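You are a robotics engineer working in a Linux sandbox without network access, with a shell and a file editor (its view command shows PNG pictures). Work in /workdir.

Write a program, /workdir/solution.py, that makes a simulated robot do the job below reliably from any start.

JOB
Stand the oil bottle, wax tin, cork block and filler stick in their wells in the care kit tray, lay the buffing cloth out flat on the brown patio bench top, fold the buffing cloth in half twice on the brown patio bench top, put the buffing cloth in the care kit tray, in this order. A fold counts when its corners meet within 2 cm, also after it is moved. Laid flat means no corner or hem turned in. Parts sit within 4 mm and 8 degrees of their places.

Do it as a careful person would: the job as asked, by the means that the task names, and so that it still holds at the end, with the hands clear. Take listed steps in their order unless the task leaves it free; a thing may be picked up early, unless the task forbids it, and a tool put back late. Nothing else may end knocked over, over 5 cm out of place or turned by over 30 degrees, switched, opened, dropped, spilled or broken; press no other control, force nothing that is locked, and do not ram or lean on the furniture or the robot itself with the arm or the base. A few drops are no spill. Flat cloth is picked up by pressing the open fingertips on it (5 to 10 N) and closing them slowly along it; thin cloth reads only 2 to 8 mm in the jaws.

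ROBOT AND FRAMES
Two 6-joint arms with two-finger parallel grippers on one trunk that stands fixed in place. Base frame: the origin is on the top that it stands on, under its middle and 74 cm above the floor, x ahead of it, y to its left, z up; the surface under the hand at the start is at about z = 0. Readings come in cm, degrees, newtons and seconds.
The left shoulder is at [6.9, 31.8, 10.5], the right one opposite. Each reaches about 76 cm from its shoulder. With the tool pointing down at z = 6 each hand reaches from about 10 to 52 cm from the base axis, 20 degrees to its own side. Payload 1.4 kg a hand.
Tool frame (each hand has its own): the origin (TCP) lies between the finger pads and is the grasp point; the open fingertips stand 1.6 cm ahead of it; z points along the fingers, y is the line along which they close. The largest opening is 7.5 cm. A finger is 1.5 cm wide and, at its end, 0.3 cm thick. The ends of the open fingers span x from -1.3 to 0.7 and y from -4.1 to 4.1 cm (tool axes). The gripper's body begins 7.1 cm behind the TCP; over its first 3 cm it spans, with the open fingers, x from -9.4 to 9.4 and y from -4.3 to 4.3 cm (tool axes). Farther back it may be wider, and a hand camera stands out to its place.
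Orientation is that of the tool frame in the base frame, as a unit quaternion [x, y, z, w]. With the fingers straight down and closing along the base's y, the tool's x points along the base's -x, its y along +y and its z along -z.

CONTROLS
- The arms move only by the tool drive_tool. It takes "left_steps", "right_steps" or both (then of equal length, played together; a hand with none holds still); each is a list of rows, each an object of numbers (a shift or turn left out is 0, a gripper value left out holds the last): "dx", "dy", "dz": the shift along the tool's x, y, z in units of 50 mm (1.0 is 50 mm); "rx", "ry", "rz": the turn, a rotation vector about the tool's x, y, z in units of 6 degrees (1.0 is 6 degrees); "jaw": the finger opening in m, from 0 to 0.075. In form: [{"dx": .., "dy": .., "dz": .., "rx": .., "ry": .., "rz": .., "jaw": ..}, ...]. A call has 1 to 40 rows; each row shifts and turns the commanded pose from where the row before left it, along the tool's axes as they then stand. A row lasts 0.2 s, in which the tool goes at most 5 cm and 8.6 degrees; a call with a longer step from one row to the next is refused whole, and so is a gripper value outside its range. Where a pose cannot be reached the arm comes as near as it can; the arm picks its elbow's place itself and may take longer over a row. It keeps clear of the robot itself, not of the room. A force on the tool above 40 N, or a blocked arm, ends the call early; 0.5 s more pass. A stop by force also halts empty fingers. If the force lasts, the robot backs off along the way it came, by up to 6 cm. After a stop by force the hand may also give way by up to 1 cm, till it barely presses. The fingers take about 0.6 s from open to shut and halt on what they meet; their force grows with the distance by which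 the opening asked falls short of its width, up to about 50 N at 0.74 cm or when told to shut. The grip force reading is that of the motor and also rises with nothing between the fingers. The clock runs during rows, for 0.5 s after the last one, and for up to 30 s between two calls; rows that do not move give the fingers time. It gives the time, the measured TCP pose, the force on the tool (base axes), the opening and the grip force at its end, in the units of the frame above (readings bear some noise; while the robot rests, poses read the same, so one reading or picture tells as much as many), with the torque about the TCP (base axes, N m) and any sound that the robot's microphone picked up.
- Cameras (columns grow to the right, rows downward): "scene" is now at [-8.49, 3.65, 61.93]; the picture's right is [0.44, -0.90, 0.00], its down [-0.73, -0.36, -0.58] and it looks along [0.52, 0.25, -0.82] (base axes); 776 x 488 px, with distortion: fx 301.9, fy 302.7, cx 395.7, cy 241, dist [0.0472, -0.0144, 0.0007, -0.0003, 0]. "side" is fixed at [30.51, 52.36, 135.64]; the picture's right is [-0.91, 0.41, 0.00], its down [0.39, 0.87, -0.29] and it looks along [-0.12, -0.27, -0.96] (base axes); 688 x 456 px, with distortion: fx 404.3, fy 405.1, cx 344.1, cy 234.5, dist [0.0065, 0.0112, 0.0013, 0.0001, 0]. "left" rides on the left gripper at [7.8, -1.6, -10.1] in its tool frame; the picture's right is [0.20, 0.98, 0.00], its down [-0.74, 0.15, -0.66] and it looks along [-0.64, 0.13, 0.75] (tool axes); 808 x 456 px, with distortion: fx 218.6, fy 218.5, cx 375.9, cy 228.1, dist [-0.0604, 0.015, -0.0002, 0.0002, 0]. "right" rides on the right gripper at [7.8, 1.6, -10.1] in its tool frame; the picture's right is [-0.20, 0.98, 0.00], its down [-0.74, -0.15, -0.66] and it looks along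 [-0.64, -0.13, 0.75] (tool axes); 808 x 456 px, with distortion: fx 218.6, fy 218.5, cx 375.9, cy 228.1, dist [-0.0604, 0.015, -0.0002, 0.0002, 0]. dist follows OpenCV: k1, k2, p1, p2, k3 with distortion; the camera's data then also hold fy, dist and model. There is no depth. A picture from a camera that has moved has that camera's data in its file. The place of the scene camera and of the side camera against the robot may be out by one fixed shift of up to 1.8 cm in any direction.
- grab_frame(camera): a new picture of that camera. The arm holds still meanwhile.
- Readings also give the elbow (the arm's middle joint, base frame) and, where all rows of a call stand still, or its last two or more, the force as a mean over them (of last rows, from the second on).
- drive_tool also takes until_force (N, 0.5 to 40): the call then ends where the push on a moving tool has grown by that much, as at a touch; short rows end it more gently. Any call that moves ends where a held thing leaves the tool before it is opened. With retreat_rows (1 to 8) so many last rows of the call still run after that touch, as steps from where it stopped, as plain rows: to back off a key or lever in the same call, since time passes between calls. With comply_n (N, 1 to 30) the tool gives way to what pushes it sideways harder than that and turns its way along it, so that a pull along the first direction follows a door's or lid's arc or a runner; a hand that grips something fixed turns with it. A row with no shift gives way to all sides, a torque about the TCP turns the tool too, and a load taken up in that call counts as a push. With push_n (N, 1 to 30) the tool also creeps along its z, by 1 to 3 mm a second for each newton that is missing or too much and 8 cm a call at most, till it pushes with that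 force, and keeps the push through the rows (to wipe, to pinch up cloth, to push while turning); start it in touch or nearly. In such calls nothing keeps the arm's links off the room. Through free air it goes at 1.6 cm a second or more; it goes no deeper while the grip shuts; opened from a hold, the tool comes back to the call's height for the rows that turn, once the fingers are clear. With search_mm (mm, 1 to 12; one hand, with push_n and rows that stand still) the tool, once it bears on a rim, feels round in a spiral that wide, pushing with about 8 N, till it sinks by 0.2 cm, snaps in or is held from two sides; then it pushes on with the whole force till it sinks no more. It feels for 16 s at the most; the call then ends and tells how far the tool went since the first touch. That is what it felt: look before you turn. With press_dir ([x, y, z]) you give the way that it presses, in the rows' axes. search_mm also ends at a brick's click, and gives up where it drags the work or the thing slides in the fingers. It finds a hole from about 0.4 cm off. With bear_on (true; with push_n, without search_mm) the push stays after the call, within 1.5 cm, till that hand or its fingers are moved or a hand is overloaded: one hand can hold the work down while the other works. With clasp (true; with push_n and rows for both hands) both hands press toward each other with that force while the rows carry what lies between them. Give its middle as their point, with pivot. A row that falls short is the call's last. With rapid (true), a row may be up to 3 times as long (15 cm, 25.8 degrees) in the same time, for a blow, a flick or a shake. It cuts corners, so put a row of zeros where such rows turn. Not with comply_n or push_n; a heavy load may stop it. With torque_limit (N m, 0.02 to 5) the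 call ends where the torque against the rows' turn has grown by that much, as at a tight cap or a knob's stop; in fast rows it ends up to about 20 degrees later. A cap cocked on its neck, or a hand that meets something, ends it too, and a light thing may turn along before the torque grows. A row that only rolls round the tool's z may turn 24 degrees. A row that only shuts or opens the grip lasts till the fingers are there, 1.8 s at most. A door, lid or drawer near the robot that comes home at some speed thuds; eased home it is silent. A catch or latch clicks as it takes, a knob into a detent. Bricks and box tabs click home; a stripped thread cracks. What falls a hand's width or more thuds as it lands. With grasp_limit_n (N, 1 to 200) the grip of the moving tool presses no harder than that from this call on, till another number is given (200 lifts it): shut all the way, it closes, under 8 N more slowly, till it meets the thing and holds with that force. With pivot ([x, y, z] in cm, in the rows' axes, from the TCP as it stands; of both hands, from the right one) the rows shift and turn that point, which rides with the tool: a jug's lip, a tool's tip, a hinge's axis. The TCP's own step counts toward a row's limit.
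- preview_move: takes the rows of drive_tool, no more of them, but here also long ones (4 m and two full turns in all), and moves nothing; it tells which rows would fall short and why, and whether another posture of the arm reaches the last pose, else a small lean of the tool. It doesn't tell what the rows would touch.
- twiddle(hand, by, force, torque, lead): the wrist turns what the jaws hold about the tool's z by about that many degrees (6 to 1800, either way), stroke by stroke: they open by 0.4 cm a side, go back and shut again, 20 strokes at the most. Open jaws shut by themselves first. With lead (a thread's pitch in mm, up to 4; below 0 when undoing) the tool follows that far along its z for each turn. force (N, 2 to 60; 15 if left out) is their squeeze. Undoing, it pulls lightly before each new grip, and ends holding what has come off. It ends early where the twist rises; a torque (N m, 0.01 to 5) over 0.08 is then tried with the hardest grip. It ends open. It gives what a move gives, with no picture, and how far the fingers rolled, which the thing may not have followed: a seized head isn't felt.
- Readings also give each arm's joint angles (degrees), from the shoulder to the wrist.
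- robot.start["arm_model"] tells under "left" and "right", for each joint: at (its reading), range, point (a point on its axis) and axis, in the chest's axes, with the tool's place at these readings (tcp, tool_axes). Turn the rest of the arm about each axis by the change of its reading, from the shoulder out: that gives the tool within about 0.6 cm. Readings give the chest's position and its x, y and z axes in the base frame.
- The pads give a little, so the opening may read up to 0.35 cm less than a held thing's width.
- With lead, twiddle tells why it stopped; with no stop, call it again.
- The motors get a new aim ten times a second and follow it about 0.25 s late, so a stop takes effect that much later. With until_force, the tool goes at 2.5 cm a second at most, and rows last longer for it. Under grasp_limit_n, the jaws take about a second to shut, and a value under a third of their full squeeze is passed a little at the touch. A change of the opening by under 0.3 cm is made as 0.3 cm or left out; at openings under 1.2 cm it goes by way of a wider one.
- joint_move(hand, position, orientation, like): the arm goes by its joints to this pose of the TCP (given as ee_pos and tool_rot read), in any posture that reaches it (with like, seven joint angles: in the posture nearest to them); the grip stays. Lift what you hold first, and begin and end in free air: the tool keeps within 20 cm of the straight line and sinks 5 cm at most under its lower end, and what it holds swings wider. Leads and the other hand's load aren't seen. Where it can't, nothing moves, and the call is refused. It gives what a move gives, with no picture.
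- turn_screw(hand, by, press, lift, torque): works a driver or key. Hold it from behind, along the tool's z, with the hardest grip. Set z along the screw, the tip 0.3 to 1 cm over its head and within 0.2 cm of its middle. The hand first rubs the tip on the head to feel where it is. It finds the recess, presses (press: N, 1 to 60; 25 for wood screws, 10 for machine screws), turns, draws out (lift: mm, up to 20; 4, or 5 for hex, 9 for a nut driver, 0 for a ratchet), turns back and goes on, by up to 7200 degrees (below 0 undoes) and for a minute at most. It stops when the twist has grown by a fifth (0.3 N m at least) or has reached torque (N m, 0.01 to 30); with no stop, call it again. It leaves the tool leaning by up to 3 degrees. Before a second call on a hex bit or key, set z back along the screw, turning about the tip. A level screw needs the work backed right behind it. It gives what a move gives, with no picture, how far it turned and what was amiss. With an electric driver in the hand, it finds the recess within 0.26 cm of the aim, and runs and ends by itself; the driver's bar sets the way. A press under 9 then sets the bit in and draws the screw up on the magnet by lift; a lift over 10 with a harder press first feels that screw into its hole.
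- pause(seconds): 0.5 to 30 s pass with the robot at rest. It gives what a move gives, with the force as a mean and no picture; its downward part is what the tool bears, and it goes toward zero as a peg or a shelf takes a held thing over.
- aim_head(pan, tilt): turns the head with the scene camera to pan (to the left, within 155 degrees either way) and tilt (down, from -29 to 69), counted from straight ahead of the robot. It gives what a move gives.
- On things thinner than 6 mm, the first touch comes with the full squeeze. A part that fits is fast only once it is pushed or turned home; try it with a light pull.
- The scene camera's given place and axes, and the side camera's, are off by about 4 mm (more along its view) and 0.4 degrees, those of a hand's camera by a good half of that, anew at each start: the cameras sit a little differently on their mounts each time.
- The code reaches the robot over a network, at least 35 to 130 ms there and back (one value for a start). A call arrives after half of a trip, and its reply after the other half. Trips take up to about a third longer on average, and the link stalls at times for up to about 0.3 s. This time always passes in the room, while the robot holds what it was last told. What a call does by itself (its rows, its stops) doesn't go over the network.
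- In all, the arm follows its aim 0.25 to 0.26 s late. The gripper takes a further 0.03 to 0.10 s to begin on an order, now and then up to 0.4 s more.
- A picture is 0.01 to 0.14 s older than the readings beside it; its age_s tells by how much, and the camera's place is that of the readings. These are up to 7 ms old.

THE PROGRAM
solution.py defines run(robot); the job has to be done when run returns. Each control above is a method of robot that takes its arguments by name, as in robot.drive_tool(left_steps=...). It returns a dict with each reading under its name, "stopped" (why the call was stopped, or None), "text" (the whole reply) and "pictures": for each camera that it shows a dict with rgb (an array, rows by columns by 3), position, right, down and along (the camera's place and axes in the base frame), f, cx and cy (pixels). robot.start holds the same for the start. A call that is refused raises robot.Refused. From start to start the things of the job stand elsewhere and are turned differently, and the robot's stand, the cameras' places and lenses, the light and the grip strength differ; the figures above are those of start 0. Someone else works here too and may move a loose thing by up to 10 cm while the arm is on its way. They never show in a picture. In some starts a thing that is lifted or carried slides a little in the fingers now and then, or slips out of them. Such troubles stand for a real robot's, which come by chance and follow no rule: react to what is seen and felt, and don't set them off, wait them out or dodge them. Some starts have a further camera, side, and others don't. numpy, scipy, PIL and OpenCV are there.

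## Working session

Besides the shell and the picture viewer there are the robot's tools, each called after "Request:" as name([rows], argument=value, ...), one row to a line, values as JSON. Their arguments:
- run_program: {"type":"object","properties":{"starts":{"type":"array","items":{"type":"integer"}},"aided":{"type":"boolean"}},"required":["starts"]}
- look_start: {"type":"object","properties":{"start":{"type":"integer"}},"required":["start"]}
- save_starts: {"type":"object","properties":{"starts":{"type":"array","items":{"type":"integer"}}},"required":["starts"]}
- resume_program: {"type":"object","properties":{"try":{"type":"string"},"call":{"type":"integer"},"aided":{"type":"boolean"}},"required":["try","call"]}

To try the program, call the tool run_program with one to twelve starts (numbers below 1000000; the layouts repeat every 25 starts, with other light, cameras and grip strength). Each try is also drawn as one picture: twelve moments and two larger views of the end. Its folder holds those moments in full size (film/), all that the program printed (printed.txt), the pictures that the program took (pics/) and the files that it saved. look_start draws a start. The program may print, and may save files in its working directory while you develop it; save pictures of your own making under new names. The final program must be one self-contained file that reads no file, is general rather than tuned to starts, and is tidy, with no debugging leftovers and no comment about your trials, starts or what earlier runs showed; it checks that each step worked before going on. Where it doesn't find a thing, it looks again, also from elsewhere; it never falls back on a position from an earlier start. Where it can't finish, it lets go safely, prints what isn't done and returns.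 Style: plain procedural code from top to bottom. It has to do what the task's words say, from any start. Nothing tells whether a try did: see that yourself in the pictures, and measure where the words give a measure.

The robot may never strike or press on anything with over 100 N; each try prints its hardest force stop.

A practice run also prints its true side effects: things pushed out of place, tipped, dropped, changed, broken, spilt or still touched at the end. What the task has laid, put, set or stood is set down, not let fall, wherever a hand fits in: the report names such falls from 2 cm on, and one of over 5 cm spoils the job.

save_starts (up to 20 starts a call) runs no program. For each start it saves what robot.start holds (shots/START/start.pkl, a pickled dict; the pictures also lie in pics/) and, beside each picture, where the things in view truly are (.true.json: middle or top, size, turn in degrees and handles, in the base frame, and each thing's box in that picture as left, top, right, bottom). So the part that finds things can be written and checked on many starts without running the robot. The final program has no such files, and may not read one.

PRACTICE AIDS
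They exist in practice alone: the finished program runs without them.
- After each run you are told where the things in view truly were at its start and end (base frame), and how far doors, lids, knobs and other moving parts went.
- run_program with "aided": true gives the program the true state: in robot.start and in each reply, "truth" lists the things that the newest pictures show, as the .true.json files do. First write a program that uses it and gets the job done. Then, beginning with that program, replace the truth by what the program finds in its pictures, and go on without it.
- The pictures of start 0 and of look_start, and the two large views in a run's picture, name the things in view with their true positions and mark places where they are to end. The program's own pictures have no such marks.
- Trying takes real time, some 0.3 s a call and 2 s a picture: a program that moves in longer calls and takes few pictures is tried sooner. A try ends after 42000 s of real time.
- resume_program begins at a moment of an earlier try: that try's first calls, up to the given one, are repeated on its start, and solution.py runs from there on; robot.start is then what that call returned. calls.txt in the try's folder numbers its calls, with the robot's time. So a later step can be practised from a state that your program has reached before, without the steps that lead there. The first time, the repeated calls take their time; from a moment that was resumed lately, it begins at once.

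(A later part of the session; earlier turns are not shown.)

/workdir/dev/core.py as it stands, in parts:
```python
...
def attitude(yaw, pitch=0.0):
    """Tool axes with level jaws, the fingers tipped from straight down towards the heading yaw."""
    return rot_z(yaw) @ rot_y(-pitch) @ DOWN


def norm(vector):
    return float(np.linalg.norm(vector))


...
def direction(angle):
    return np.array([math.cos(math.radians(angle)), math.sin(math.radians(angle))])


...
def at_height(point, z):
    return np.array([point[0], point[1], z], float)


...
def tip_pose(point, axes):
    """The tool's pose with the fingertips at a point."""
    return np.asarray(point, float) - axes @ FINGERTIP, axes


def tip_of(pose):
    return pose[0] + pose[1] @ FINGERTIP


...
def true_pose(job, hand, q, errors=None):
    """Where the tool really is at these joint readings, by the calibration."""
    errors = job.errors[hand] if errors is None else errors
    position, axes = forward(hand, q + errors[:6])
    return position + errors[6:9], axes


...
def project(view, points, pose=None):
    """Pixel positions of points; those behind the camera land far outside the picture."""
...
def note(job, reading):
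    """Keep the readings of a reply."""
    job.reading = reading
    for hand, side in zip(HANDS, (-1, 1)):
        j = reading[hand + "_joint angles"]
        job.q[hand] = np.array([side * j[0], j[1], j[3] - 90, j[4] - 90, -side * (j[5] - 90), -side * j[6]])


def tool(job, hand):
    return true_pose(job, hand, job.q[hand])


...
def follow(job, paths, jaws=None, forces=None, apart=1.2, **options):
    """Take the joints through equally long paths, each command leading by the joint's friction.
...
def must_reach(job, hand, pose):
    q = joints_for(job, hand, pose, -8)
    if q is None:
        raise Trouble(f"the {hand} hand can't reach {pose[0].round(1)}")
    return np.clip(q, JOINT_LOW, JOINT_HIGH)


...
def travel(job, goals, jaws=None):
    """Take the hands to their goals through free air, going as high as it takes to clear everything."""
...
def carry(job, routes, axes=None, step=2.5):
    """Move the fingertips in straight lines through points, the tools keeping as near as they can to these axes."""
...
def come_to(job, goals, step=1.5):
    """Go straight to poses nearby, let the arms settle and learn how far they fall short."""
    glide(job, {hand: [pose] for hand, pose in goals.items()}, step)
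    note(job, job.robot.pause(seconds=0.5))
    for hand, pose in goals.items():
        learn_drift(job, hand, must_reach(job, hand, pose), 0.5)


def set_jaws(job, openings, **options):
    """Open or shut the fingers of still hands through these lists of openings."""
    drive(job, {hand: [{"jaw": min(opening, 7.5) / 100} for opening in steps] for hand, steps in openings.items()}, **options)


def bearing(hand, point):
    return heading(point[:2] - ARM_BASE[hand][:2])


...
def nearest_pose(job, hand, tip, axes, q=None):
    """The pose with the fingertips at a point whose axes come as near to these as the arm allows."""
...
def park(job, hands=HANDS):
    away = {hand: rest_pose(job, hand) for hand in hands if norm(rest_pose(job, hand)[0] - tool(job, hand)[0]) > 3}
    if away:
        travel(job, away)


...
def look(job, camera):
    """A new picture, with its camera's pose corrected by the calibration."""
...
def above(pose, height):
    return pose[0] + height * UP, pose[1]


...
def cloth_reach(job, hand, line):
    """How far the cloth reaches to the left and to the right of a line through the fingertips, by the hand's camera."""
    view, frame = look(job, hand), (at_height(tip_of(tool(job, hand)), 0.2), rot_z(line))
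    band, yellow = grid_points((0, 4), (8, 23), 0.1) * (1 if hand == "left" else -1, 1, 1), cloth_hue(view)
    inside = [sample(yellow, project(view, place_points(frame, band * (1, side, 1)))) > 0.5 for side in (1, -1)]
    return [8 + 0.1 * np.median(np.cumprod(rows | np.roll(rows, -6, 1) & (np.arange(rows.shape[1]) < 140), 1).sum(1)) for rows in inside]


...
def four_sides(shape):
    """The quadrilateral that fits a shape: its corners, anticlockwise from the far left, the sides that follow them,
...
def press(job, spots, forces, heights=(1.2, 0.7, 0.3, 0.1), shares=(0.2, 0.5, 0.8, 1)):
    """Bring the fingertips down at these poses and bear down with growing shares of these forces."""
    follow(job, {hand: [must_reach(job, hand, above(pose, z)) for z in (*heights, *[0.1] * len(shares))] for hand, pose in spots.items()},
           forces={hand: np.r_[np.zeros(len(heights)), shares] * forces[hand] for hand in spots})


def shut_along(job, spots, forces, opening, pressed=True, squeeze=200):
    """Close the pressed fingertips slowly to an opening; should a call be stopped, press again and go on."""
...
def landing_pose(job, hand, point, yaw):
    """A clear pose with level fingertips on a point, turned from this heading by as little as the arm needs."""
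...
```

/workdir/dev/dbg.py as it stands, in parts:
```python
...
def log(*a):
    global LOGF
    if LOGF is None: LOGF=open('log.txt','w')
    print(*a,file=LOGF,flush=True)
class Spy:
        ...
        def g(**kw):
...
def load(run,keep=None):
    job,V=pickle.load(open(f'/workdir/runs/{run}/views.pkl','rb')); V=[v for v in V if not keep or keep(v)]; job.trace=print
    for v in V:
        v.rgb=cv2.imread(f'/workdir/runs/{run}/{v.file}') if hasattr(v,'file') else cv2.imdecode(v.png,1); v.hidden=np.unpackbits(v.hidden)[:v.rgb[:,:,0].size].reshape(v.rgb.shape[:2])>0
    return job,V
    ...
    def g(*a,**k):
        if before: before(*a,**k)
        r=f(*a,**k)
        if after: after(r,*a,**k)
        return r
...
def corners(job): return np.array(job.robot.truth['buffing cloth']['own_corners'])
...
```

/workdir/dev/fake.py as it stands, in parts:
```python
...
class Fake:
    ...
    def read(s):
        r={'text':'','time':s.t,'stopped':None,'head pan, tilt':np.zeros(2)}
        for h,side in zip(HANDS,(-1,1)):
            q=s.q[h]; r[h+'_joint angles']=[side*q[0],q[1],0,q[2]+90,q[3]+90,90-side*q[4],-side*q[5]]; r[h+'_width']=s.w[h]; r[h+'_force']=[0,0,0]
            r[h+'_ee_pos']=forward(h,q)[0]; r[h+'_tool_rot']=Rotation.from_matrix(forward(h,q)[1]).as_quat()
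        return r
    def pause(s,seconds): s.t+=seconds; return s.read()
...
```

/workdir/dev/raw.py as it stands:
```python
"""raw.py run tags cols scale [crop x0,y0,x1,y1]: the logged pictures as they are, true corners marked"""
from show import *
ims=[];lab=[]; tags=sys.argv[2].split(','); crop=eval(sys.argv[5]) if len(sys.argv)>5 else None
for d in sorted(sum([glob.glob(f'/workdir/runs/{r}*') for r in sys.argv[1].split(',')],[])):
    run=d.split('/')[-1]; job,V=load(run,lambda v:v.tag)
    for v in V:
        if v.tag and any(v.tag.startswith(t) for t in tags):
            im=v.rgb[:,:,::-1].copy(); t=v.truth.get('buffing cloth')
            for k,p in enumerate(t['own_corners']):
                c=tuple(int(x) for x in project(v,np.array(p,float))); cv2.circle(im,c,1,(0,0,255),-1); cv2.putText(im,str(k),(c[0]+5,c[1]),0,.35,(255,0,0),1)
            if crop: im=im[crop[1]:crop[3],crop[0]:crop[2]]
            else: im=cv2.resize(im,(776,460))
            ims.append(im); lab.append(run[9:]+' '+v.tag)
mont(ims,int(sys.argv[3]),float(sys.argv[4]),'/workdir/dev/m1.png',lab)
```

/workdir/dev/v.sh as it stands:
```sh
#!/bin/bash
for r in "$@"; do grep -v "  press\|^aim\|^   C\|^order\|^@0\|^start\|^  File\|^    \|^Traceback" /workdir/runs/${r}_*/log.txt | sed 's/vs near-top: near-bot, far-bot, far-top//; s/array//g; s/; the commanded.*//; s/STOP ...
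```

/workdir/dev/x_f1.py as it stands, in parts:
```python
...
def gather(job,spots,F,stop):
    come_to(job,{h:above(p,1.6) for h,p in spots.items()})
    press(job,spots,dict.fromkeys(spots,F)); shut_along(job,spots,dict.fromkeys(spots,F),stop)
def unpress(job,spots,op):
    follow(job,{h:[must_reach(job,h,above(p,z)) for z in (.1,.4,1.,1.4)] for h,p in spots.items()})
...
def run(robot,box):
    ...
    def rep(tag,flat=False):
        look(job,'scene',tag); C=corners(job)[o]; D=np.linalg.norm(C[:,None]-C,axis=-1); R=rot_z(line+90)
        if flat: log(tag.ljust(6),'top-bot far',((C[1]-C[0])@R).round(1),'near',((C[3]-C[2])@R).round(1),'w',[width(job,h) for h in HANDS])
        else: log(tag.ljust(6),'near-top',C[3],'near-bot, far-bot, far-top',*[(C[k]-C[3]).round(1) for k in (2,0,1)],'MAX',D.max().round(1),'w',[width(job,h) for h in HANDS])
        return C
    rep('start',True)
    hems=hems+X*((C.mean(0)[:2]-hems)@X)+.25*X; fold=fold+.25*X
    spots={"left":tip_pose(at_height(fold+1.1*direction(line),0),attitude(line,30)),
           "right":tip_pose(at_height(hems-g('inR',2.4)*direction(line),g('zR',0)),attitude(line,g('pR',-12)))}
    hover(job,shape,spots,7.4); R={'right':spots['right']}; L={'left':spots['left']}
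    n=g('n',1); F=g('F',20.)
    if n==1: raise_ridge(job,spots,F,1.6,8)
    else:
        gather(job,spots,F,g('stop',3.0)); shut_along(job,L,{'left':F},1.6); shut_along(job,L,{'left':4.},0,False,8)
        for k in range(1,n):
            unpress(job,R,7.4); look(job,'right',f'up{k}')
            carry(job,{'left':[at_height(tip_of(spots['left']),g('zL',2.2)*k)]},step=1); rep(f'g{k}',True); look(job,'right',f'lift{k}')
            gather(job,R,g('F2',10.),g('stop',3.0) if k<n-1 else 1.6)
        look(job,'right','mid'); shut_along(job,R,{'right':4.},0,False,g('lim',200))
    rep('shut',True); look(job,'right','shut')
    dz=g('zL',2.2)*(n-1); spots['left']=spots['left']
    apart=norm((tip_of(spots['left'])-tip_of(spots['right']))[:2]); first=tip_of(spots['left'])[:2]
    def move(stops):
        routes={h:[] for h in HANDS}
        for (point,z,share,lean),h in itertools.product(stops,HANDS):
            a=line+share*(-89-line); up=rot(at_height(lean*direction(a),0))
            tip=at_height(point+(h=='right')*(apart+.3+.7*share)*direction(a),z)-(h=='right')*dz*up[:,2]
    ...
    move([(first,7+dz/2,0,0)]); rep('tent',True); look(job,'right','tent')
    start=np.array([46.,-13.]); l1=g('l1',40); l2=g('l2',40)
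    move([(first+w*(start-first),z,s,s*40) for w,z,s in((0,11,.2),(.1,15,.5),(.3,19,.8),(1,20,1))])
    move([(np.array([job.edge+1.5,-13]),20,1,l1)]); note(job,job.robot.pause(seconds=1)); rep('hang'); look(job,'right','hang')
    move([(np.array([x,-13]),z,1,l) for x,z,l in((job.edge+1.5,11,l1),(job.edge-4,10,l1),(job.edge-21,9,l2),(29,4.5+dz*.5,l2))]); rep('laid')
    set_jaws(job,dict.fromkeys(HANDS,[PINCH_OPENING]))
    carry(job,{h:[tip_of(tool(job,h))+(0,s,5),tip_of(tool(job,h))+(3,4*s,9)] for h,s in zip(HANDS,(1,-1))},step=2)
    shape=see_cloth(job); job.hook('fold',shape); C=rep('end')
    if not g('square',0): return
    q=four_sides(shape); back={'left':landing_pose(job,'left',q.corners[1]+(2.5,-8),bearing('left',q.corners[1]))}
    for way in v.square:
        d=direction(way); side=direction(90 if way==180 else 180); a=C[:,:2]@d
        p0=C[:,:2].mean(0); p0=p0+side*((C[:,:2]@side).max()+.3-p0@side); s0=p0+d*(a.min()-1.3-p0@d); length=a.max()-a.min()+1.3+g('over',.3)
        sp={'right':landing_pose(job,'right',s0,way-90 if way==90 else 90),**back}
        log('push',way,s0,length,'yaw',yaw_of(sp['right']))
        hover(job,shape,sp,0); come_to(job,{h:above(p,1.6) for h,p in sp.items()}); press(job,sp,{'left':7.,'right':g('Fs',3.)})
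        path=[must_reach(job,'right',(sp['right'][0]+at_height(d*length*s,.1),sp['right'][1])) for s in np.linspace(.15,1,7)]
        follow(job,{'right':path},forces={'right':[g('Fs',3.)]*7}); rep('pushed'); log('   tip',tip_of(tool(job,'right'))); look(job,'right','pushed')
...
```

```bash
cd /workdir/dev; python3 - <<'E'
s=open('x_f1.py').read()
s=s.replace("""gather(job,spots,F,g('stop',3.0)); shut_along(job,L,{'left':F},1.6); shut_along(job,L,{'left':4.},0,False,8)
""","""gather(job,spots,F,g('stop',3.0)); log('  off',[(tip_of(tool(job,h))-tip_of(spots[h])).round(1) for h in HANDS])
        follow(job,{h:[must_reach(job,h,above(p,z)) for z in (.1,.3,.5,.6,.6)] for h,p in spots.items()})
        for _ in range(3):
            try: set_jaws(job,{'left':[0]*2},grasp_limit_n=g('limL',200)); break
            except Trouble: pass
""")
s=s.replace("""        look(job,'right','mid');""","""        log('  off2',(tip_of(tool(job,'right'))-tip_of(spots['right'])).round(1),np.round(cloth_reach(job,'right',line),1)); look(job,'right','mid');""")
open('x_f1.py','w').write(s)
E
cp x_f1.py ../solution.py
cat > queue.txt <<'E'
run='125_start130',call=7,n=2,pR=-40,inR=1.8,zR=.4,l1=60,F2=20.
run='125_start130',call=7,n=2,pR=-35,inR=1.8,zR=.4,l1=60,F2=20.,zL=1.,stop=2.2
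E
```

```text
(no output)
```

Request:
resume_program(try="125_start130", call=357, aided=true)

```text
start 130: the program ran to its end; ended at 747 s after 45 calls; force stops 0; side effects: none; picture: runs/148_start130/film.png
truly, at the start (base frame, cm): worktop oil bottle middle [50.2, 34.7, 5.2], turned 119.0 degrees; wax tin middle [39.8, -10.5, 1.9], turned -20.0 degrees; cork block middle [54.2, 0.0, 1.9], turned 137.0 degrees; filler stick middle [59.3, 22.9, 3.4], turned 0.0 degrees; buffing cloth middle [9.4, 66.1, 2.1], its own corners [[22.5, 68.5, 0.4], [10.2, 70.7, 0.1], [-3.1, 69.0, 0.1], [5.3, 56.1, 0.1]], 20% lying open; brown patio bench top top [27.0, -15.0, 0.0], turned -90.0 degrees; care kit tray top [28.6, 17.0, 0.6], turned -90.0 degrees; care kit tray middle [32.5, 17.0, 1.8], turned 90.0 degrees
truly, at the end (base frame, cm): worktop oil bottle middle [44.7, 8.1, 5.8], turned 55.0 degrees; wax tin middle [44.5, 14.8, 2.5], turned -19.0 degrees; cork block middle [44.6, 21.9, 2.5], turned -90.0 degrees; filler stick middle [44.7, 26.8, 4.0], turned -13.0 degrees; buffing cloth middle [32.7, -21.5, 0.4], its own corners [[40.2, -30.6, 0.1], [39.9, -30.4, 0.5], [41.6, -30.0, 1.0], [40.0, -30.6, 0.3]], 27% lying open; brown patio bench top top [27.0, -15.0, 0.0], turned -90.0 degrees; care kit tray top [28.6, 17.0, 0.6], turned -90.0 degrees; care kit carton middle [4.5, -61.0, 5.5], turned 96.0 degrees
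```

Request:
resume_program(try="125_start130", call=357, aided=true)

```text
start 130: the program ran to its end; ended at 746 s after 47 calls; force stops 0; side effects: none; picture: runs/149_start130/film.png
truly, at the start (base frame, cm): worktop oil bottle middle [50.2, 34.7, 5.2], turned 119.0 degrees; wax tin middle [39.8, -10.5, 1.9], turned -20.0 degrees; cork block middle [54.2, 0.0, 1.9], turned 137.0 degrees; filler stick middle [59.3, 22.9, 3.4], turned 0.0 degrees; buffing cloth middle [9.4, 66.1, 2.1], its own corners [[22.5, 68.5, 0.4], [10.2, 70.7, 0.1], [-3.1, 69.0, 0.1], [5.3, 56.1, 0.1]], 20% lying open; brown patio bench top top [27.0, -15.0, 0.0], turned -90.0 degrees; care kit tray top [28.6, 17.0, 0.6], turned -90.0 degrees; care kit tray middle [32.5, 17.0, 1.8], turned 90.0 degrees
truly, at the end (base frame, cm): worktop oil bottle middle [44.7, 8.1, 5.8], turned 55.0 degrees; wax tin middle [44.5, 14.8, 2.5], turned -19.0 degrees; cork block middle [44.6, 21.9, 2.5], turned -90.0 degrees; filler stick middle [44.7, 26.8, 4.0], turned -13.0 degrees; buffing cloth middle [32.2, -22.4, 0.4], its own corners [[39.0, -32.0, 0.1], [38.8, -31.7, 0.5], [40.6, -31.3, 1.0], [39.0, -31.9, 0.3]], 26% lying open; brown patio bench top top [27.0, -15.0, 0.0], turned -90.0 degrees; care kit tray top [28.6, 17.0, 0.6], turned -90.0 degrees; care kit carton middle [4.5, -61.0, 5.5], turned 96.0 degrees
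```

```bash
cd /workdir/dev; ./v.sh 148 149; python3 raw.py 148,149 lift,mid,shut,tent,hang 4 0.62 >/dev/null
```

```text
VARIANT run='125_start130',call=7,n=2,pR=-40,inR=1.8,zR=.4,l1=60,F2=20.
STOP in row 3 (right hand)
  off [([-0.5,  0.3, -0.3]), ([-0.3, -0.2, -0.2])]
g1     top-bot far [-0.6  0.4  0.1] near [-0.2  0.1  0.2] w [0.32, 7.38]
  off2 [ 0.1 -0.2 -0.2] [12.6 12.9]
shut   top-bot far [-1.4  0.2 -0.2] near [-0.2 -0.   0.2] w [0.32, 0.43]
tent   top-bot far [-1.4  0.1 -0.2] near [-0.2 -0.1  0.2] w [0.32, 0.43]
hang   near-top [ 63.4 -32.2   7.9] near-bot, far-bot, far-top [0.2 0.2 0.4] [ 4.8  0.8 -1.1] [3.9 0.2 1.3] MAX 5.0 w [0.32, 0.43]
laid   near-top [ 40.4 -30.7   0.1] near-bot, far-bot, far-top [-0.1  0.   0.2] [1.5 0.6 0.9] [-0.2  0.2  0.4] MAX 1.8 w [0.32, 0.43]
@1 fold call 44 t 746 open 0.27 cover 0.27 sides [17.3 18.  19.  17.6] gaps [0.4 0.3 0.5 0.6] pairs [0.3 0.3 0.5 1.8 1.8 1.8] w [4.0, 4.04]
end    near-top [ 40.2 -30.6   0.1] near-bot, far-bot, far-top [-0.2  0.   0.2] [1.4 0.6 0.9] [-0.3  0.2  0.4] MAX 1.8 w [4.0, 4.04]
VARIANT run='125_start130',call=7,n=2,pR=-35,inR=1.8,zR=.4,l1=60,F2=20.,zL=1.,stop=2.2
STOP in row 12 (left hand)
  off [([-0.5,  0.2, -0.6]), ([-0.2, -0.2, -0.3])]
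g1     top-bot far [-0.6  0.3  0.1] near [-0.3  0.   0.2] w [0.29, 7.41]
STOP in row 13 (right hand)
  off2 [-0.1 -0.4 -0.3] [12.7 12.8]
shut   top-bot far [-1.3  0.2 -0.2] near [-0.3 -0.1  0.2] w [0.29, 0.38]
tent   top-bot far [-1.3  0.2 -0.2] near [-0.2 -0.1  0.2] w [0.29, 0.38]
hang   near-top [ 62.4 -32.    7.9] near-bot, far-bot, far-top [0.2 0.3 0.2] [ 4.7  0.8 -0.8] [4.2 0.1 1.2] MAX 4.8 w [0.29, 0.38]
laid   near-top [ 39.1 -32.1   0.1] near-bot, far-bot, far-top [0.  0.1 0.2] [1.6 0.7 0.9] [-0.1  0.3  0.4] MAX 2.0 w [0.29, 0.38]
@1 fold call 46 t 746 open 0.26 cover 0.27 sides [17.5 18.  18.9 17.5] gaps [0.5 0.4 0.5 0.5] pairs [0.2 0.3 0.5 1.8 1.9 2. ] w [3.98, 3.98]
end    near-top [ 39.  -32.    0.1] near-bot, far-bot, far-top [0.  0.1 0.2] [1.6 0.7 0.9] [-0.2  0.3  0.4] MAX 2.0 w [3.98, 3.98]
```

```bash
cd /workdir/dev; python3 - <<'E'
s=open('x_f1.py').read()
s=s.replace("""    press(job,spots,dict.fromkeys(spots,F)); shut_along(job,spots,dict.fromkeys(spots,F),stop)
""","""    lean=lambda:[round(math.degrees(math.asin(tool(job,h)[1][2,1])),1) for h in spots]; a=lean()
    press(job,spots,dict.fromkeys(spots,F)); b=lean(); shut_along(job,spots,dict.fromkeys(spots,F),stop); log('  lean',a,b,lean())
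""")
s=s.replace("""            gather(job,R,g('F2',10.),g('stop',3.0) if k<n-1 else 1.6)
""","""            R={'right':tip_pose(tip_of(spots['right']),rot(at_height(g('lean',0)*direction(line),0))@spots['right'][1])}
            gather(job,R,g('F2',10.),g('stop',3.0) if k<n-1 else g('last',1.6)); rep('gath',True)
""")
s=s.replace("shut_along(job,R,{'right':4.},0,False,g('lim',200))","shut_along(job,R,{'right':g('F3',4.)},0,False,g('lim',200))")
open('x_f1.py','w').write(s)
E
cp x_f1.py ../solution.py
cat > queue.txt <<'E'
run='125_start130',call=7,n=2,pR=-38,inR=1.8,zR=.4,l1=60,F2=20.,lean=4,F3=12.
run='125_start130',call=7,n=2,pR=-38,inR=1.8,zR=.4,l1=60,F2=20.,lean=-4,F3=12.
E
```

```text
(no output)
```

Request:
resume_program(try="125_start130", call=357, aided=true)

```text
start 130: the program ran to its end; ended at 754 s after 46 calls; force stops 0; side effects: none; picture: runs/150_start130/film.png
truly, at the start (base frame, cm): worktop oil bottle middle [50.2, 34.7, 5.2], turned 119.0 degrees; wax tin middle [39.8, -10.5, 1.9], turned -20.0 degrees; cork block middle [54.2, 0.0, 1.9], turned 137.0 degrees; filler stick middle [59.3, 22.9, 3.4], turned 0.0 degrees; buffing cloth middle [9.4, 66.1, 2.1], its own corners [[22.5, 68.5, 0.4], [10.2, 70.7, 0.1], [-3.1, 69.0, 0.1], [5.3, 56.1, 0.1]], 20% lying open; brown patio bench top top [27.0, -15.0, 0.0], turned -90.0 degrees; care kit tray top [28.6, 17.0, 0.6], turned -90.0 degrees; care kit tray middle [32.5, 17.0, 1.8], turned 90.0 degrees
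truly, at the end (base frame, cm): worktop oil bottle middle [44.7, 8.1, 5.8], turned 55.0 degrees; wax tin middle [44.5, 14.8, 2.5], turned -19.0 degrees; cork block middle [44.6, 21.9, 2.5], turned -90.0 degrees; filler stick middle [44.7, 26.8, 4.0], turned -13.0 degrees; buffing cloth middle [33.2, -21.5, 0.4], its own corners [[39.8, -30.6, 0.1], [41.2, -30.6, 0.2], [43.0, -30.0, 0.4], [39.4, -30.7, 0.2]], 27% lying open; brown patio bench top top [27.0, -15.0, 0.0], turned -90.0 degrees; care kit tray top [28.6, 17.0, 0.6], turned -90.0 degrees; care kit carton middle [4.5, -61.0, 5.5], turned 96.0 degrees
```

Request:
resume_program(try="125_start130", call=357, aided=true)

```text
start 130: the program ran to its end; ended at 761 s after 48 calls; force stops 0; side effects: none; picture: runs/151_start130/film.png
truly, at the start (base frame, cm): worktop oil bottle middle [50.2, 34.7, 5.2], turned 119.0 degrees; wax tin middle [39.8, -10.5, 1.9], turned -20.0 degrees; cork block middle [54.2, 0.0, 1.9], turned 137.0 degrees; filler stick middle [59.3, 22.9, 3.4], turned 0.0 degrees; buffing cloth middle [9.4, 66.1, 2.1], its own corners [[22.5, 68.5, 0.4], [10.2, 70.7, 0.1], [-3.1, 69.0, 0.1], [5.3, 56.1, 0.1]], 20% lying open; brown patio bench top top [27.0, -15.0, 0.0], turned -90.0 degrees; care kit tray top [28.6, 17.0, 0.6], turned -90.0 degrees; care kit tray middle [32.5, 17.0, 1.8], turned 90.0 degrees
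truly, at the end (base frame, cm): worktop oil bottle middle [44.7, 8.1, 5.8], turned 55.0 degrees; wax tin middle [44.5, 14.8, 2.5], turned -19.0 degrees; cork block middle [44.6, 21.9, 2.5], turned -90.0 degrees; filler stick middle [44.7, 26.8, 4.0], turned -13.0 degrees; buffing cloth middle [33.5, -21.0, 0.4], its own corners [[43.0, -28.1, 0.1], [41.9, -29.0, 0.5], [43.4, -28.2, 1.1], [43.2, -27.7, 0.2]], 27% lying open; brown patio bench top top [27.0, -15.0, 0.0], turned -90.0 degrees; care kit tray top [28.6, 17.0, 0.6], turned -90.0 degrees; care kit carton middle [4.5, -61.0, 5.5], turned 96.0 degrees
```

```bash
cd /workdir/dev; ./v.sh 150 151; python3 raw.py 150,151 lift,mid,shut,tent 4 0.62 >/dev/null
```

```text
VARIANT run='125_start130',call=7,n=2,pR=-38,inR=1.8,zR=.4,l1=60,F2=20.,lean=4,F3=12.
STOP in row 4 (right hand)
  lean [0.0, 0.2] [-0.7, -0.6] [-0.7, -0.8]
  off [([-0.6,  0.1, -0.5]), ([-0.2, -0.1, -0.2])]
g1     top-bot far [-0.5  0.4  0.1] near [-0.3  0.1  0.2] w [0.43, 7.42]
  lean [3.3] [3.0] [1.3]
gath   top-bot far [-0.6  0.4  0.1] near [-0.3  0.   0.2] w [0.43, 1.5]
  off2 [-1.  -0.5 -0.2] [14.6 12.7]
shut   top-bot far [-0.7  0.3  0.1] near [-0.3  0.   0.2] w [0.43, 0.7]
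tent   top-bot far [-1.1  0.2 -0.1] near [-0.1 -0.   0.2] w [0.43, 0.38]
hang   near-top [ 63.7 -31.9   7.7] near-bot, far-bot, far-top [0.1 0.  0.7] [ 3.4  0.5 -2.7] [ 3.7 -0.4  0.1] MAX 4.8 w [0.34, 0.38]
laid   near-top [ 40.  -30.7   0.1] near-bot, far-bot, far-top [-0.3 -0.2  0.1] [3.3 0.8 0.3] [1.6 0.1 0.1] MAX 3.7 w [0.34, 0.38]
@1 fold call 45 t 754 open 0.27 cover 0.27 sides [17.4 18.1 19.4 17.7] gaps [0.4 0.3 0.6 0.9] pairs [0.4 1.4 1.8 1.9 3.3 3.7] w [4.04, 3.98]
end    near-top [ 39.8 -30.6   0.1] near-bot, far-bot, far-top [-0.4 -0.1  0.1] [3.2 0.6 0.3] [1.4 0.  0.1] MAX 3.7 w [4.04, 3.98]
VARIANT run='125_start130',call=7,n=2,pR=-38,inR=1.8,zR=.4,l1=60,F2=20.,lean=-4,F3=12.
STOP in row 3 (left hand)
STOP in row 7 (left hand)
  lean [0.2, 0.1] [-0.6, -0.5] [-0.9, -1.0]
  off [([-0.6,  0.3, -0.5]), ([-0.3, -0.3, -0.2])]
g1     top-bot far [-0.6  0.4  0.1] near [-0.3  0.   0.2] w [0.32, 7.36]
  lean [-3.5] [-3.1] [0.7]
gath   top-bot far [-0.6  0.4  0.1] near [ 0.  -0.1  0.2] w [0.32, 1.71]
  off2 [ 1.7  0.3 -0.3] [12.5 16. ]
shut   top-bot far [-0.9  0.2  0.1] near [ 0.  -0.2  0.2] w [0.32, 0.4]
tent   top-bot far [-1.  0.  0.] near [ 0.  -0.1  0.2] w [0.32, 0.39]
hang   near-top [ 64.5 -30.2   3.7] near-bot, far-bot, far-top [0.2 0.4 0. ] [2.9 0.3 0.1] [ 1.9 -0.8  2.8] MAX 3.5 w [0.32, 0.32]
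laid   near-top [ 42.8 -28.1   0.1] near-bot, far-bot, far-top [0.2 0.4 0.1] [ 0.4 -0.1  0.9] [-1.1 -0.9  0.4] MAX 1.9 w [0.32, 0.33]
@1 fold call 47 t 761 open 0.27 cover 0.28 sides [18.2 17.9 18.1 18.7] gaps [0.6 0.5 0.1 0.7] pairs [0.5 1.  1.1 1.5 1.8 1.9] w [4.0, 4.04]
end    near-top [ 43.  -28.1   0.1] near-bot, far-bot, far-top [0.2 0.4 0.1] [ 0.4 -0.1  1. ] [-1.1 -0.9  0.4] MAX 1.9 w [4.0, 4.04]
```

```bash
cd /workdir/dev; cat > t103.py <<'E'
import sys
from dbg import *
ims=[]
for run in sys.argv[1].split(','):
    job,V=load(run+'_start130',lambda v:v.tag in sys.argv[2].split(','))
    for v in V:
        C=np.array(v.truth['buffing cloth']['own_corners']); t=tip_of(true_pose(job,'right',v.arms['right'])); print(run,v.tag,v.cam,'tip',t.round(1),'d',np.linalg.norm(C-t,axis=1).round(1),(C-t).round(1).tolist())
        if v.cam=='right' or v.tag=='end':
            c=project(v,(C.mean(0)+t)/2 if v.tag!='end' else C.mean(0)+(-8,8,0)); s=110 if v.tag!='end' else 60
            if v.tag in('shut','tent'): c=project(v,C[1:3].mean(0)*.55+t*.45)
            im=cv2.getRectSubPix(v.rgb[:,:,::-1].copy(),(2*s,2*s),tuple(c)); ims.append(cv2.resize(im,(480,480),interpolation=cv2.INTER_CUBIC))
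while len(ims)%4: ims.append(ims[0]*0)
cv2.imwrite('m1.png',np.vstack([np.hstack(ims[i:i+4]) for i in range(0,len(ims),4)]))
E
python3 t103.py 148,150 shut,tent,hang,laid,end
```

```text
148 shut scene tip [ 39.6 -26.7   0.6] d [12.5 10.6 12.  12.3] [[-10.3, -7.1, -0.3], [10.5, 1.6, -0.3], [11.9, 2.0, -0.1], [-10.1, -7.0, -0.5]]
148 shut right tip [ 39.5 -26.7   0.5] d [12.5 10.7 12.1 12.2] [[-10.2, -7.1, -0.2], [10.6, 1.6, -0.2], [12.0, 2.0, -0.0], [-10.0, -7.0, -0.4]]
148 tent scene tip [ 39.9 -26.7   5.5] d [11.8 10.4 11.5 11.7] [[-8.5, -6.4, -5.2], [8.9, 1.3, -5.2], [10.2, 1.8, -5.0], [-8.4, -6.2, -5.4]]
148 tent right tip [ 39.9 -26.7   5.4] d [11.8 10.4 11.5 11.7] [[-8.5, -6.4, -5.1], [8.9, 1.3, -5.1], [10.2, 1.8, -4.9], [-8.4, -6.2, -5.3]]
148 hang scene tip [ 65.9 -28.3  19. ] d [12.  10.5 12.8 11.5] [[-2.5, -3.9, -11.1], [1.4, -3.7, -9.8], [2.3, -3.1, -12.2], [-2.3, -3.7, -10.7]]
148 hang right tip [ 65.9 -28.3  19. ] d [12.1 10.6 12.8 11.6] [[-2.6, -3.9, -11.1], [1.5, -3.7, -9.8], [2.3, -3.1, -12.2], [-2.4, -3.7, -10.7]]
148 laid scene tip [ 30.4 -28.3   3.9] d [10.9 10.6 12.  10.8] [[10.0, -2.4, -3.8], [9.8, -2.2, -3.4], [11.5, -1.8, -2.9], [9.9, -2.4, -3.6]]
148 end scene tip [ 16.6 -58.6  22.5] d [42.9 42.6 43.6 42.7] [[23.6, 28.0, -22.4], [23.3, 28.2, -22.0], [25.0, 28.6, -21.5], [23.4, 28.0, -22.2]]
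150 shut scene tip [ 38.7 -27.    0.4] d [12.8 12.8 13.6 12.5] [[-11.0, -6.5, -0.1], [12.7, 1.9, 0.0], [13.5, 1.9, -0.1], [-10.7, -6.4, -0.3]]
150 shut right tip [ 38.7 -27.    0.3] d [12.8 12.8 13.6 12.5] [[-11.0, -6.5, -0.0], [12.7, 1.9, 0.1], [13.5, 1.9, -0.0], [-10.7, -6.4, -0.2]]
150 tent scene tip [ 39.9 -26.7   5.6] d [11.9 11.6 12.6 11.9] [[-8.5, -6.4, -5.3], [10.2, 1.5, -5.3], [11.3, 1.8, -5.2], [-8.4, -6.3, -5.5]]
150 tent right tip [ 39.8 -26.6   5.6] d [11.9 11.6 12.6 11.8] [[-8.4, -6.5, -5.3], [10.3, 1.4, -5.3], [11.4, 1.7, -5.2], [-8.3, -6.4, -5.5]]
150 hang scene tip [ 65.8 -28.6  19. ] d [12.  11.9 14.3 11.3] [[-2.1, -3.3, -11.3], [1.6, -3.7, -11.2], [1.3, -2.8, -14.0], [-2.0, -3.3, -10.6]]
150 hang right tip [ 65.9 -28.6  19.1] d [12.1 12.  14.4 11.4] [[-2.3, -3.3, -11.4], [1.5, -3.7, -11.3], [1.3, -2.8, -14.1], [-2.1, -3.3, -10.7]]
150 laid scene tip [ 30.6 -28.3   4.1] d [10.5 11.9 13.4 10.3] [[9.4, -2.4, -4.0], [11.0, -2.3, -3.9], [12.7, -1.6, -3.7], [9.1, -2.6, -3.9]]
150 end scene tip [ 16.5 -58.7  22.4] d [42.8 43.5 44.8 42.4] [[23.3, 28.1, -22.3], [24.7, 28.1, -22.2], [26.5, 28.7, -22.0], [22.9, 28.0, -22.2]]
```

View /workdir/dev/m1.png

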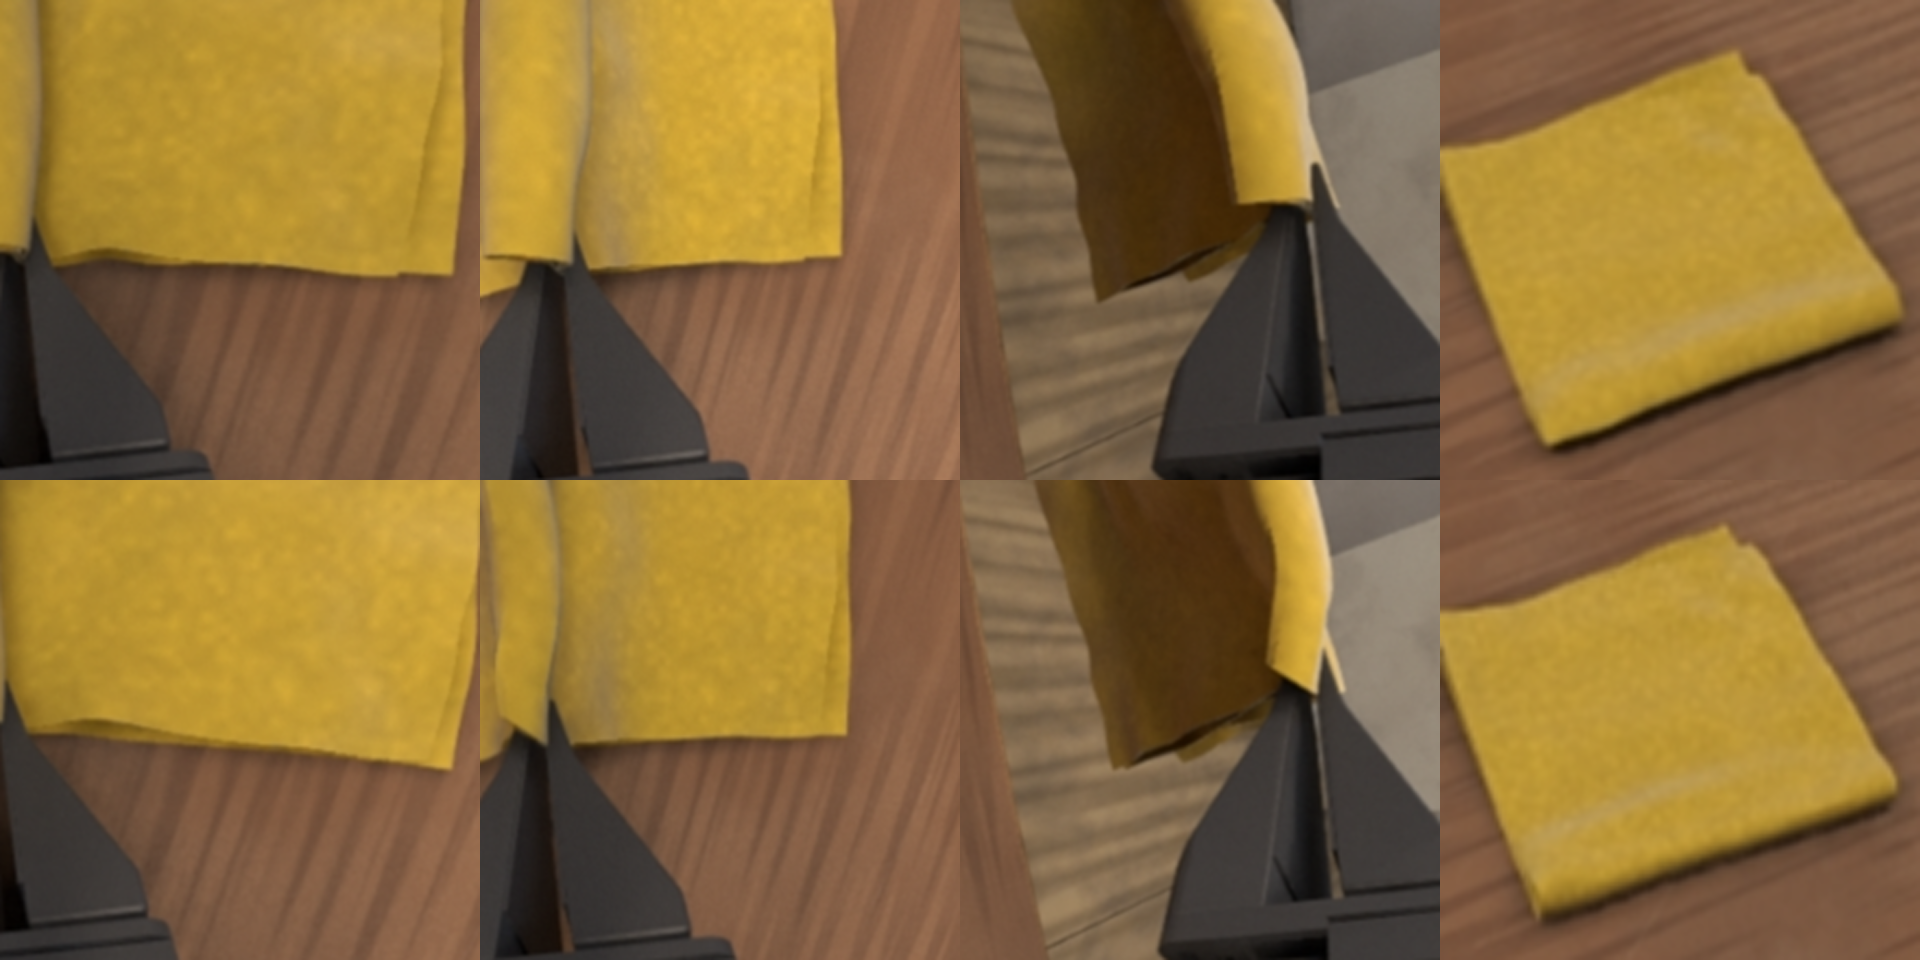

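```bash
cd /workdir/dev; python3 - <<'E'
s=open('x_f1.py').read()
s=s.replace("""    if not g('square',0): return
""","""    def side(tag):
        C=corners(job); p=at_height(C[:,:2].mean(0)+(-6,-4),2.5); travel(job,{'right':nearest_pose(job,'right',p,attitude(75,25),job.q['right'])},{'right':7.5}); note(job,job.robot.pause(seconds=.5)); look(job,'right',tag)
    if g('stroke',0):
        side('side0'); q=four_sides(shape); c=C[:,:2].mean(0)
        for Fs in v.stroke:
            sp={'left':landing_pose(job,'left',q.corners[1]+(3.5,-3.5),bearing('left',q.corners[1])),'right':tip_pose(at_height(c+(-8,2.2),.5),attitude(-70,-20))}
            travel(job,{h:above(p,4) for h,p in sp.items()},dict.fromkeys(sp,0)); come_to(job,{h:above(p,1.8) for h,p in sp.items()}); press(job,sp,{'left':8.,'right':Fs}); rep('pressed')
            path=[must_reach(job,'right',(sp['right'][0]+np.array([9*s,-1*s,0]),sp['right'][1])) for s in np.linspace(.1,1,10)]
            follow(job,{'right':path},forces={'right':[Fs]*10}); rep('stroked'); log('   tip',tip_of(tool(job,'right')))
            carry(job,{h:[tip_of(tool(job,h))+5*UP] for h in HANDS},step=2); park(job,['left']); C=rep('free'); c=C[:,:2].mean(0); side('side1')
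    if not g('square',0): return
""")
open('x_f1.py','w').write(s)
E
cp x_f1.py ../solution.py
cat > queue.txt <<'E'
run='125_start130',call=7,n=2,pR=-38,inR=1.8,zR=.4,l1=60,F2=20.,stroke=(1.,3.)
E
```

```text
(no output)
```

Request:
resume_program(try="125_start130", call=357, aided=true)

```text
start 130: the program ran to its end; ended at 764 s after 54 calls; force stops 0; side effects: ck cloth is still touched; picture: runs/152_start130/film.png
truly, at the start (base frame, cm): worktop oil bottle middle [50.2, 34.7, 5.2], turned 119.0 degrees; wax tin middle [39.8, -10.5, 1.9], turned -20.0 degrees; cork block middle [54.2, 0.0, 1.9], turned 137.0 degrees; filler stick middle [59.3, 22.9, 3.4], turned 0.0 degrees; buffing cloth middle [9.4, 66.1, 2.1], its own corners [[22.5, 68.5, 0.4], [10.2, 70.7, 0.1], [-3.1, 69.0, 0.1], [5.3, 56.1, 0.1]], 20% lying open; brown patio bench top top [27.0, -15.0, 0.0], turned -90.0 degrees; care kit tray top [28.6, 17.0, 0.6], turned -90.0 degrees; care kit tray middle [32.5, 17.0, 1.8], turned 90.0 degrees
truly, at the end (base frame, cm): worktop oil bottle middle [44.7, 8.1, 5.8], turned 55.0 degrees; wax tin middle [44.5, 14.8, 2.5], turned -19.0 degrees; cork block middle [44.6, 21.9, 2.5], turned -90.0 degrees; filler stick middle [44.7, 26.8, 4.0], turned -13.0 degrees; buffing cloth middle [33.0, -21.2, 0.4], its own corners [[40.0, -30.7, 0.1], [41.0, -29.5, 0.4], [42.9, -28.4, 0.9], [40.2, -30.5, 0.2]], 28% lying open; brown patio bench top top [27.0, -15.0, 0.0], turned -90.0 degrees; care kit tray top [28.6, 17.0, 0.6], turned -90.0 degrees; care kit tray middle [32.5, 17.0, 1.8], turned 90.0 degrees; care kit carton middle [4.5, -61.0, 5.5], turned 96.0 degrees
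```

```bash
cd /workdir/dev; ./v.sh 152; python3 raw.py 152 side 1 2.0 100,60,700,300 >/dev/null
```

```text
VARIANT run='125_start130',call=7,n=2,pR=-38,inR=1.8,zR=.4,l1=60,F2=20.,stroke=(1.,3.)
STOP in row 10 (left hand)
  lean [0.0, 0.1] [-0.6, -0.6] [-0.9, -0.9]
  off [([-0.6,  0.3, -0.5]), ([-0.3, -0.2, -0.3])]
g1     top-bot far [-0.6  0.4  0.1] near [-0.3  0.   0.2] w [0.32, 7.41]
  lean [-0.3] [-0.9] [-1.0]
gath   top-bot far [-0.7  0.4  0.1] near [-0.4 -0.   0.2] w [0.32, 1.6]
  off2 [-0.4 -0.4 -0.2] [13.3 12.7]
STOP in row 3 (right hand)
shut   top-bot far [-0.7  0.4  0. ] near [-0.3 -0.1  0.2] w [0.32, 0.36]
tent   top-bot far [-0.7  0.3  0.1] near [-0.2 -0.   0.2] w [0.32, 0.36]
hang   near-top [ 64.  -31.6   7.3] near-bot, far-bot, far-top [0.2 0.2 0.1] [ 4.   2.4 -2.3] [ 3.3  1.4 -0.3] MAX 5.2 w [0.32, 0.36]
laid   near-top [ 40.3 -30.8   0.1] near-bot, far-bot, far-top [0.2 0.1 0.2] [3.  2.3 0.7] [1.2 1.3 0.3] MAX 3.8 w [0.32, 0.36]
@1 fold call 46 t 744 open 0.28 cover 0.27 sides [17.3 17.8 19.5 18.1] gaps [0.1 0.4 0.  2.3] pairs [0.2 1.4 1.6 2.3 3.6 3.9] w [4.0, 3.96]
end    near-top [ 40.  -30.7   0.1] near-bot, far-bot, far-top [0.1 0.2 0.1] [3.  2.3 0.8] [1.  1.2 0.3] MAX 3.9 w [4.0, 3.96]
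SHORT ['left hand out of reach, approached as far as the arm can: row 8 (row 8: the arm would meet the other arm; short by 0.6 cm and 1.0 degrees)'] [[27.0, -15.0, 2.0], 
FAILED ~^^^^^^^^^^^^^^^^^^^^^^^^^^^^^^^^^^^^^^^^^^^^^^^^^^^^^^^^^^^^^^^^^^^^^^^^^^^^^^^^^^^^^^^^^^^^^^^^^^^^^^^^^^^^^^^^^^^^^^^^^^^^^^^^
core.Trouble: left hand out of reach, approached as far as the arm can: row 8 (row 8: the arm would meet the other arm; short by 0.6 cm and 1.0 degrees)
```

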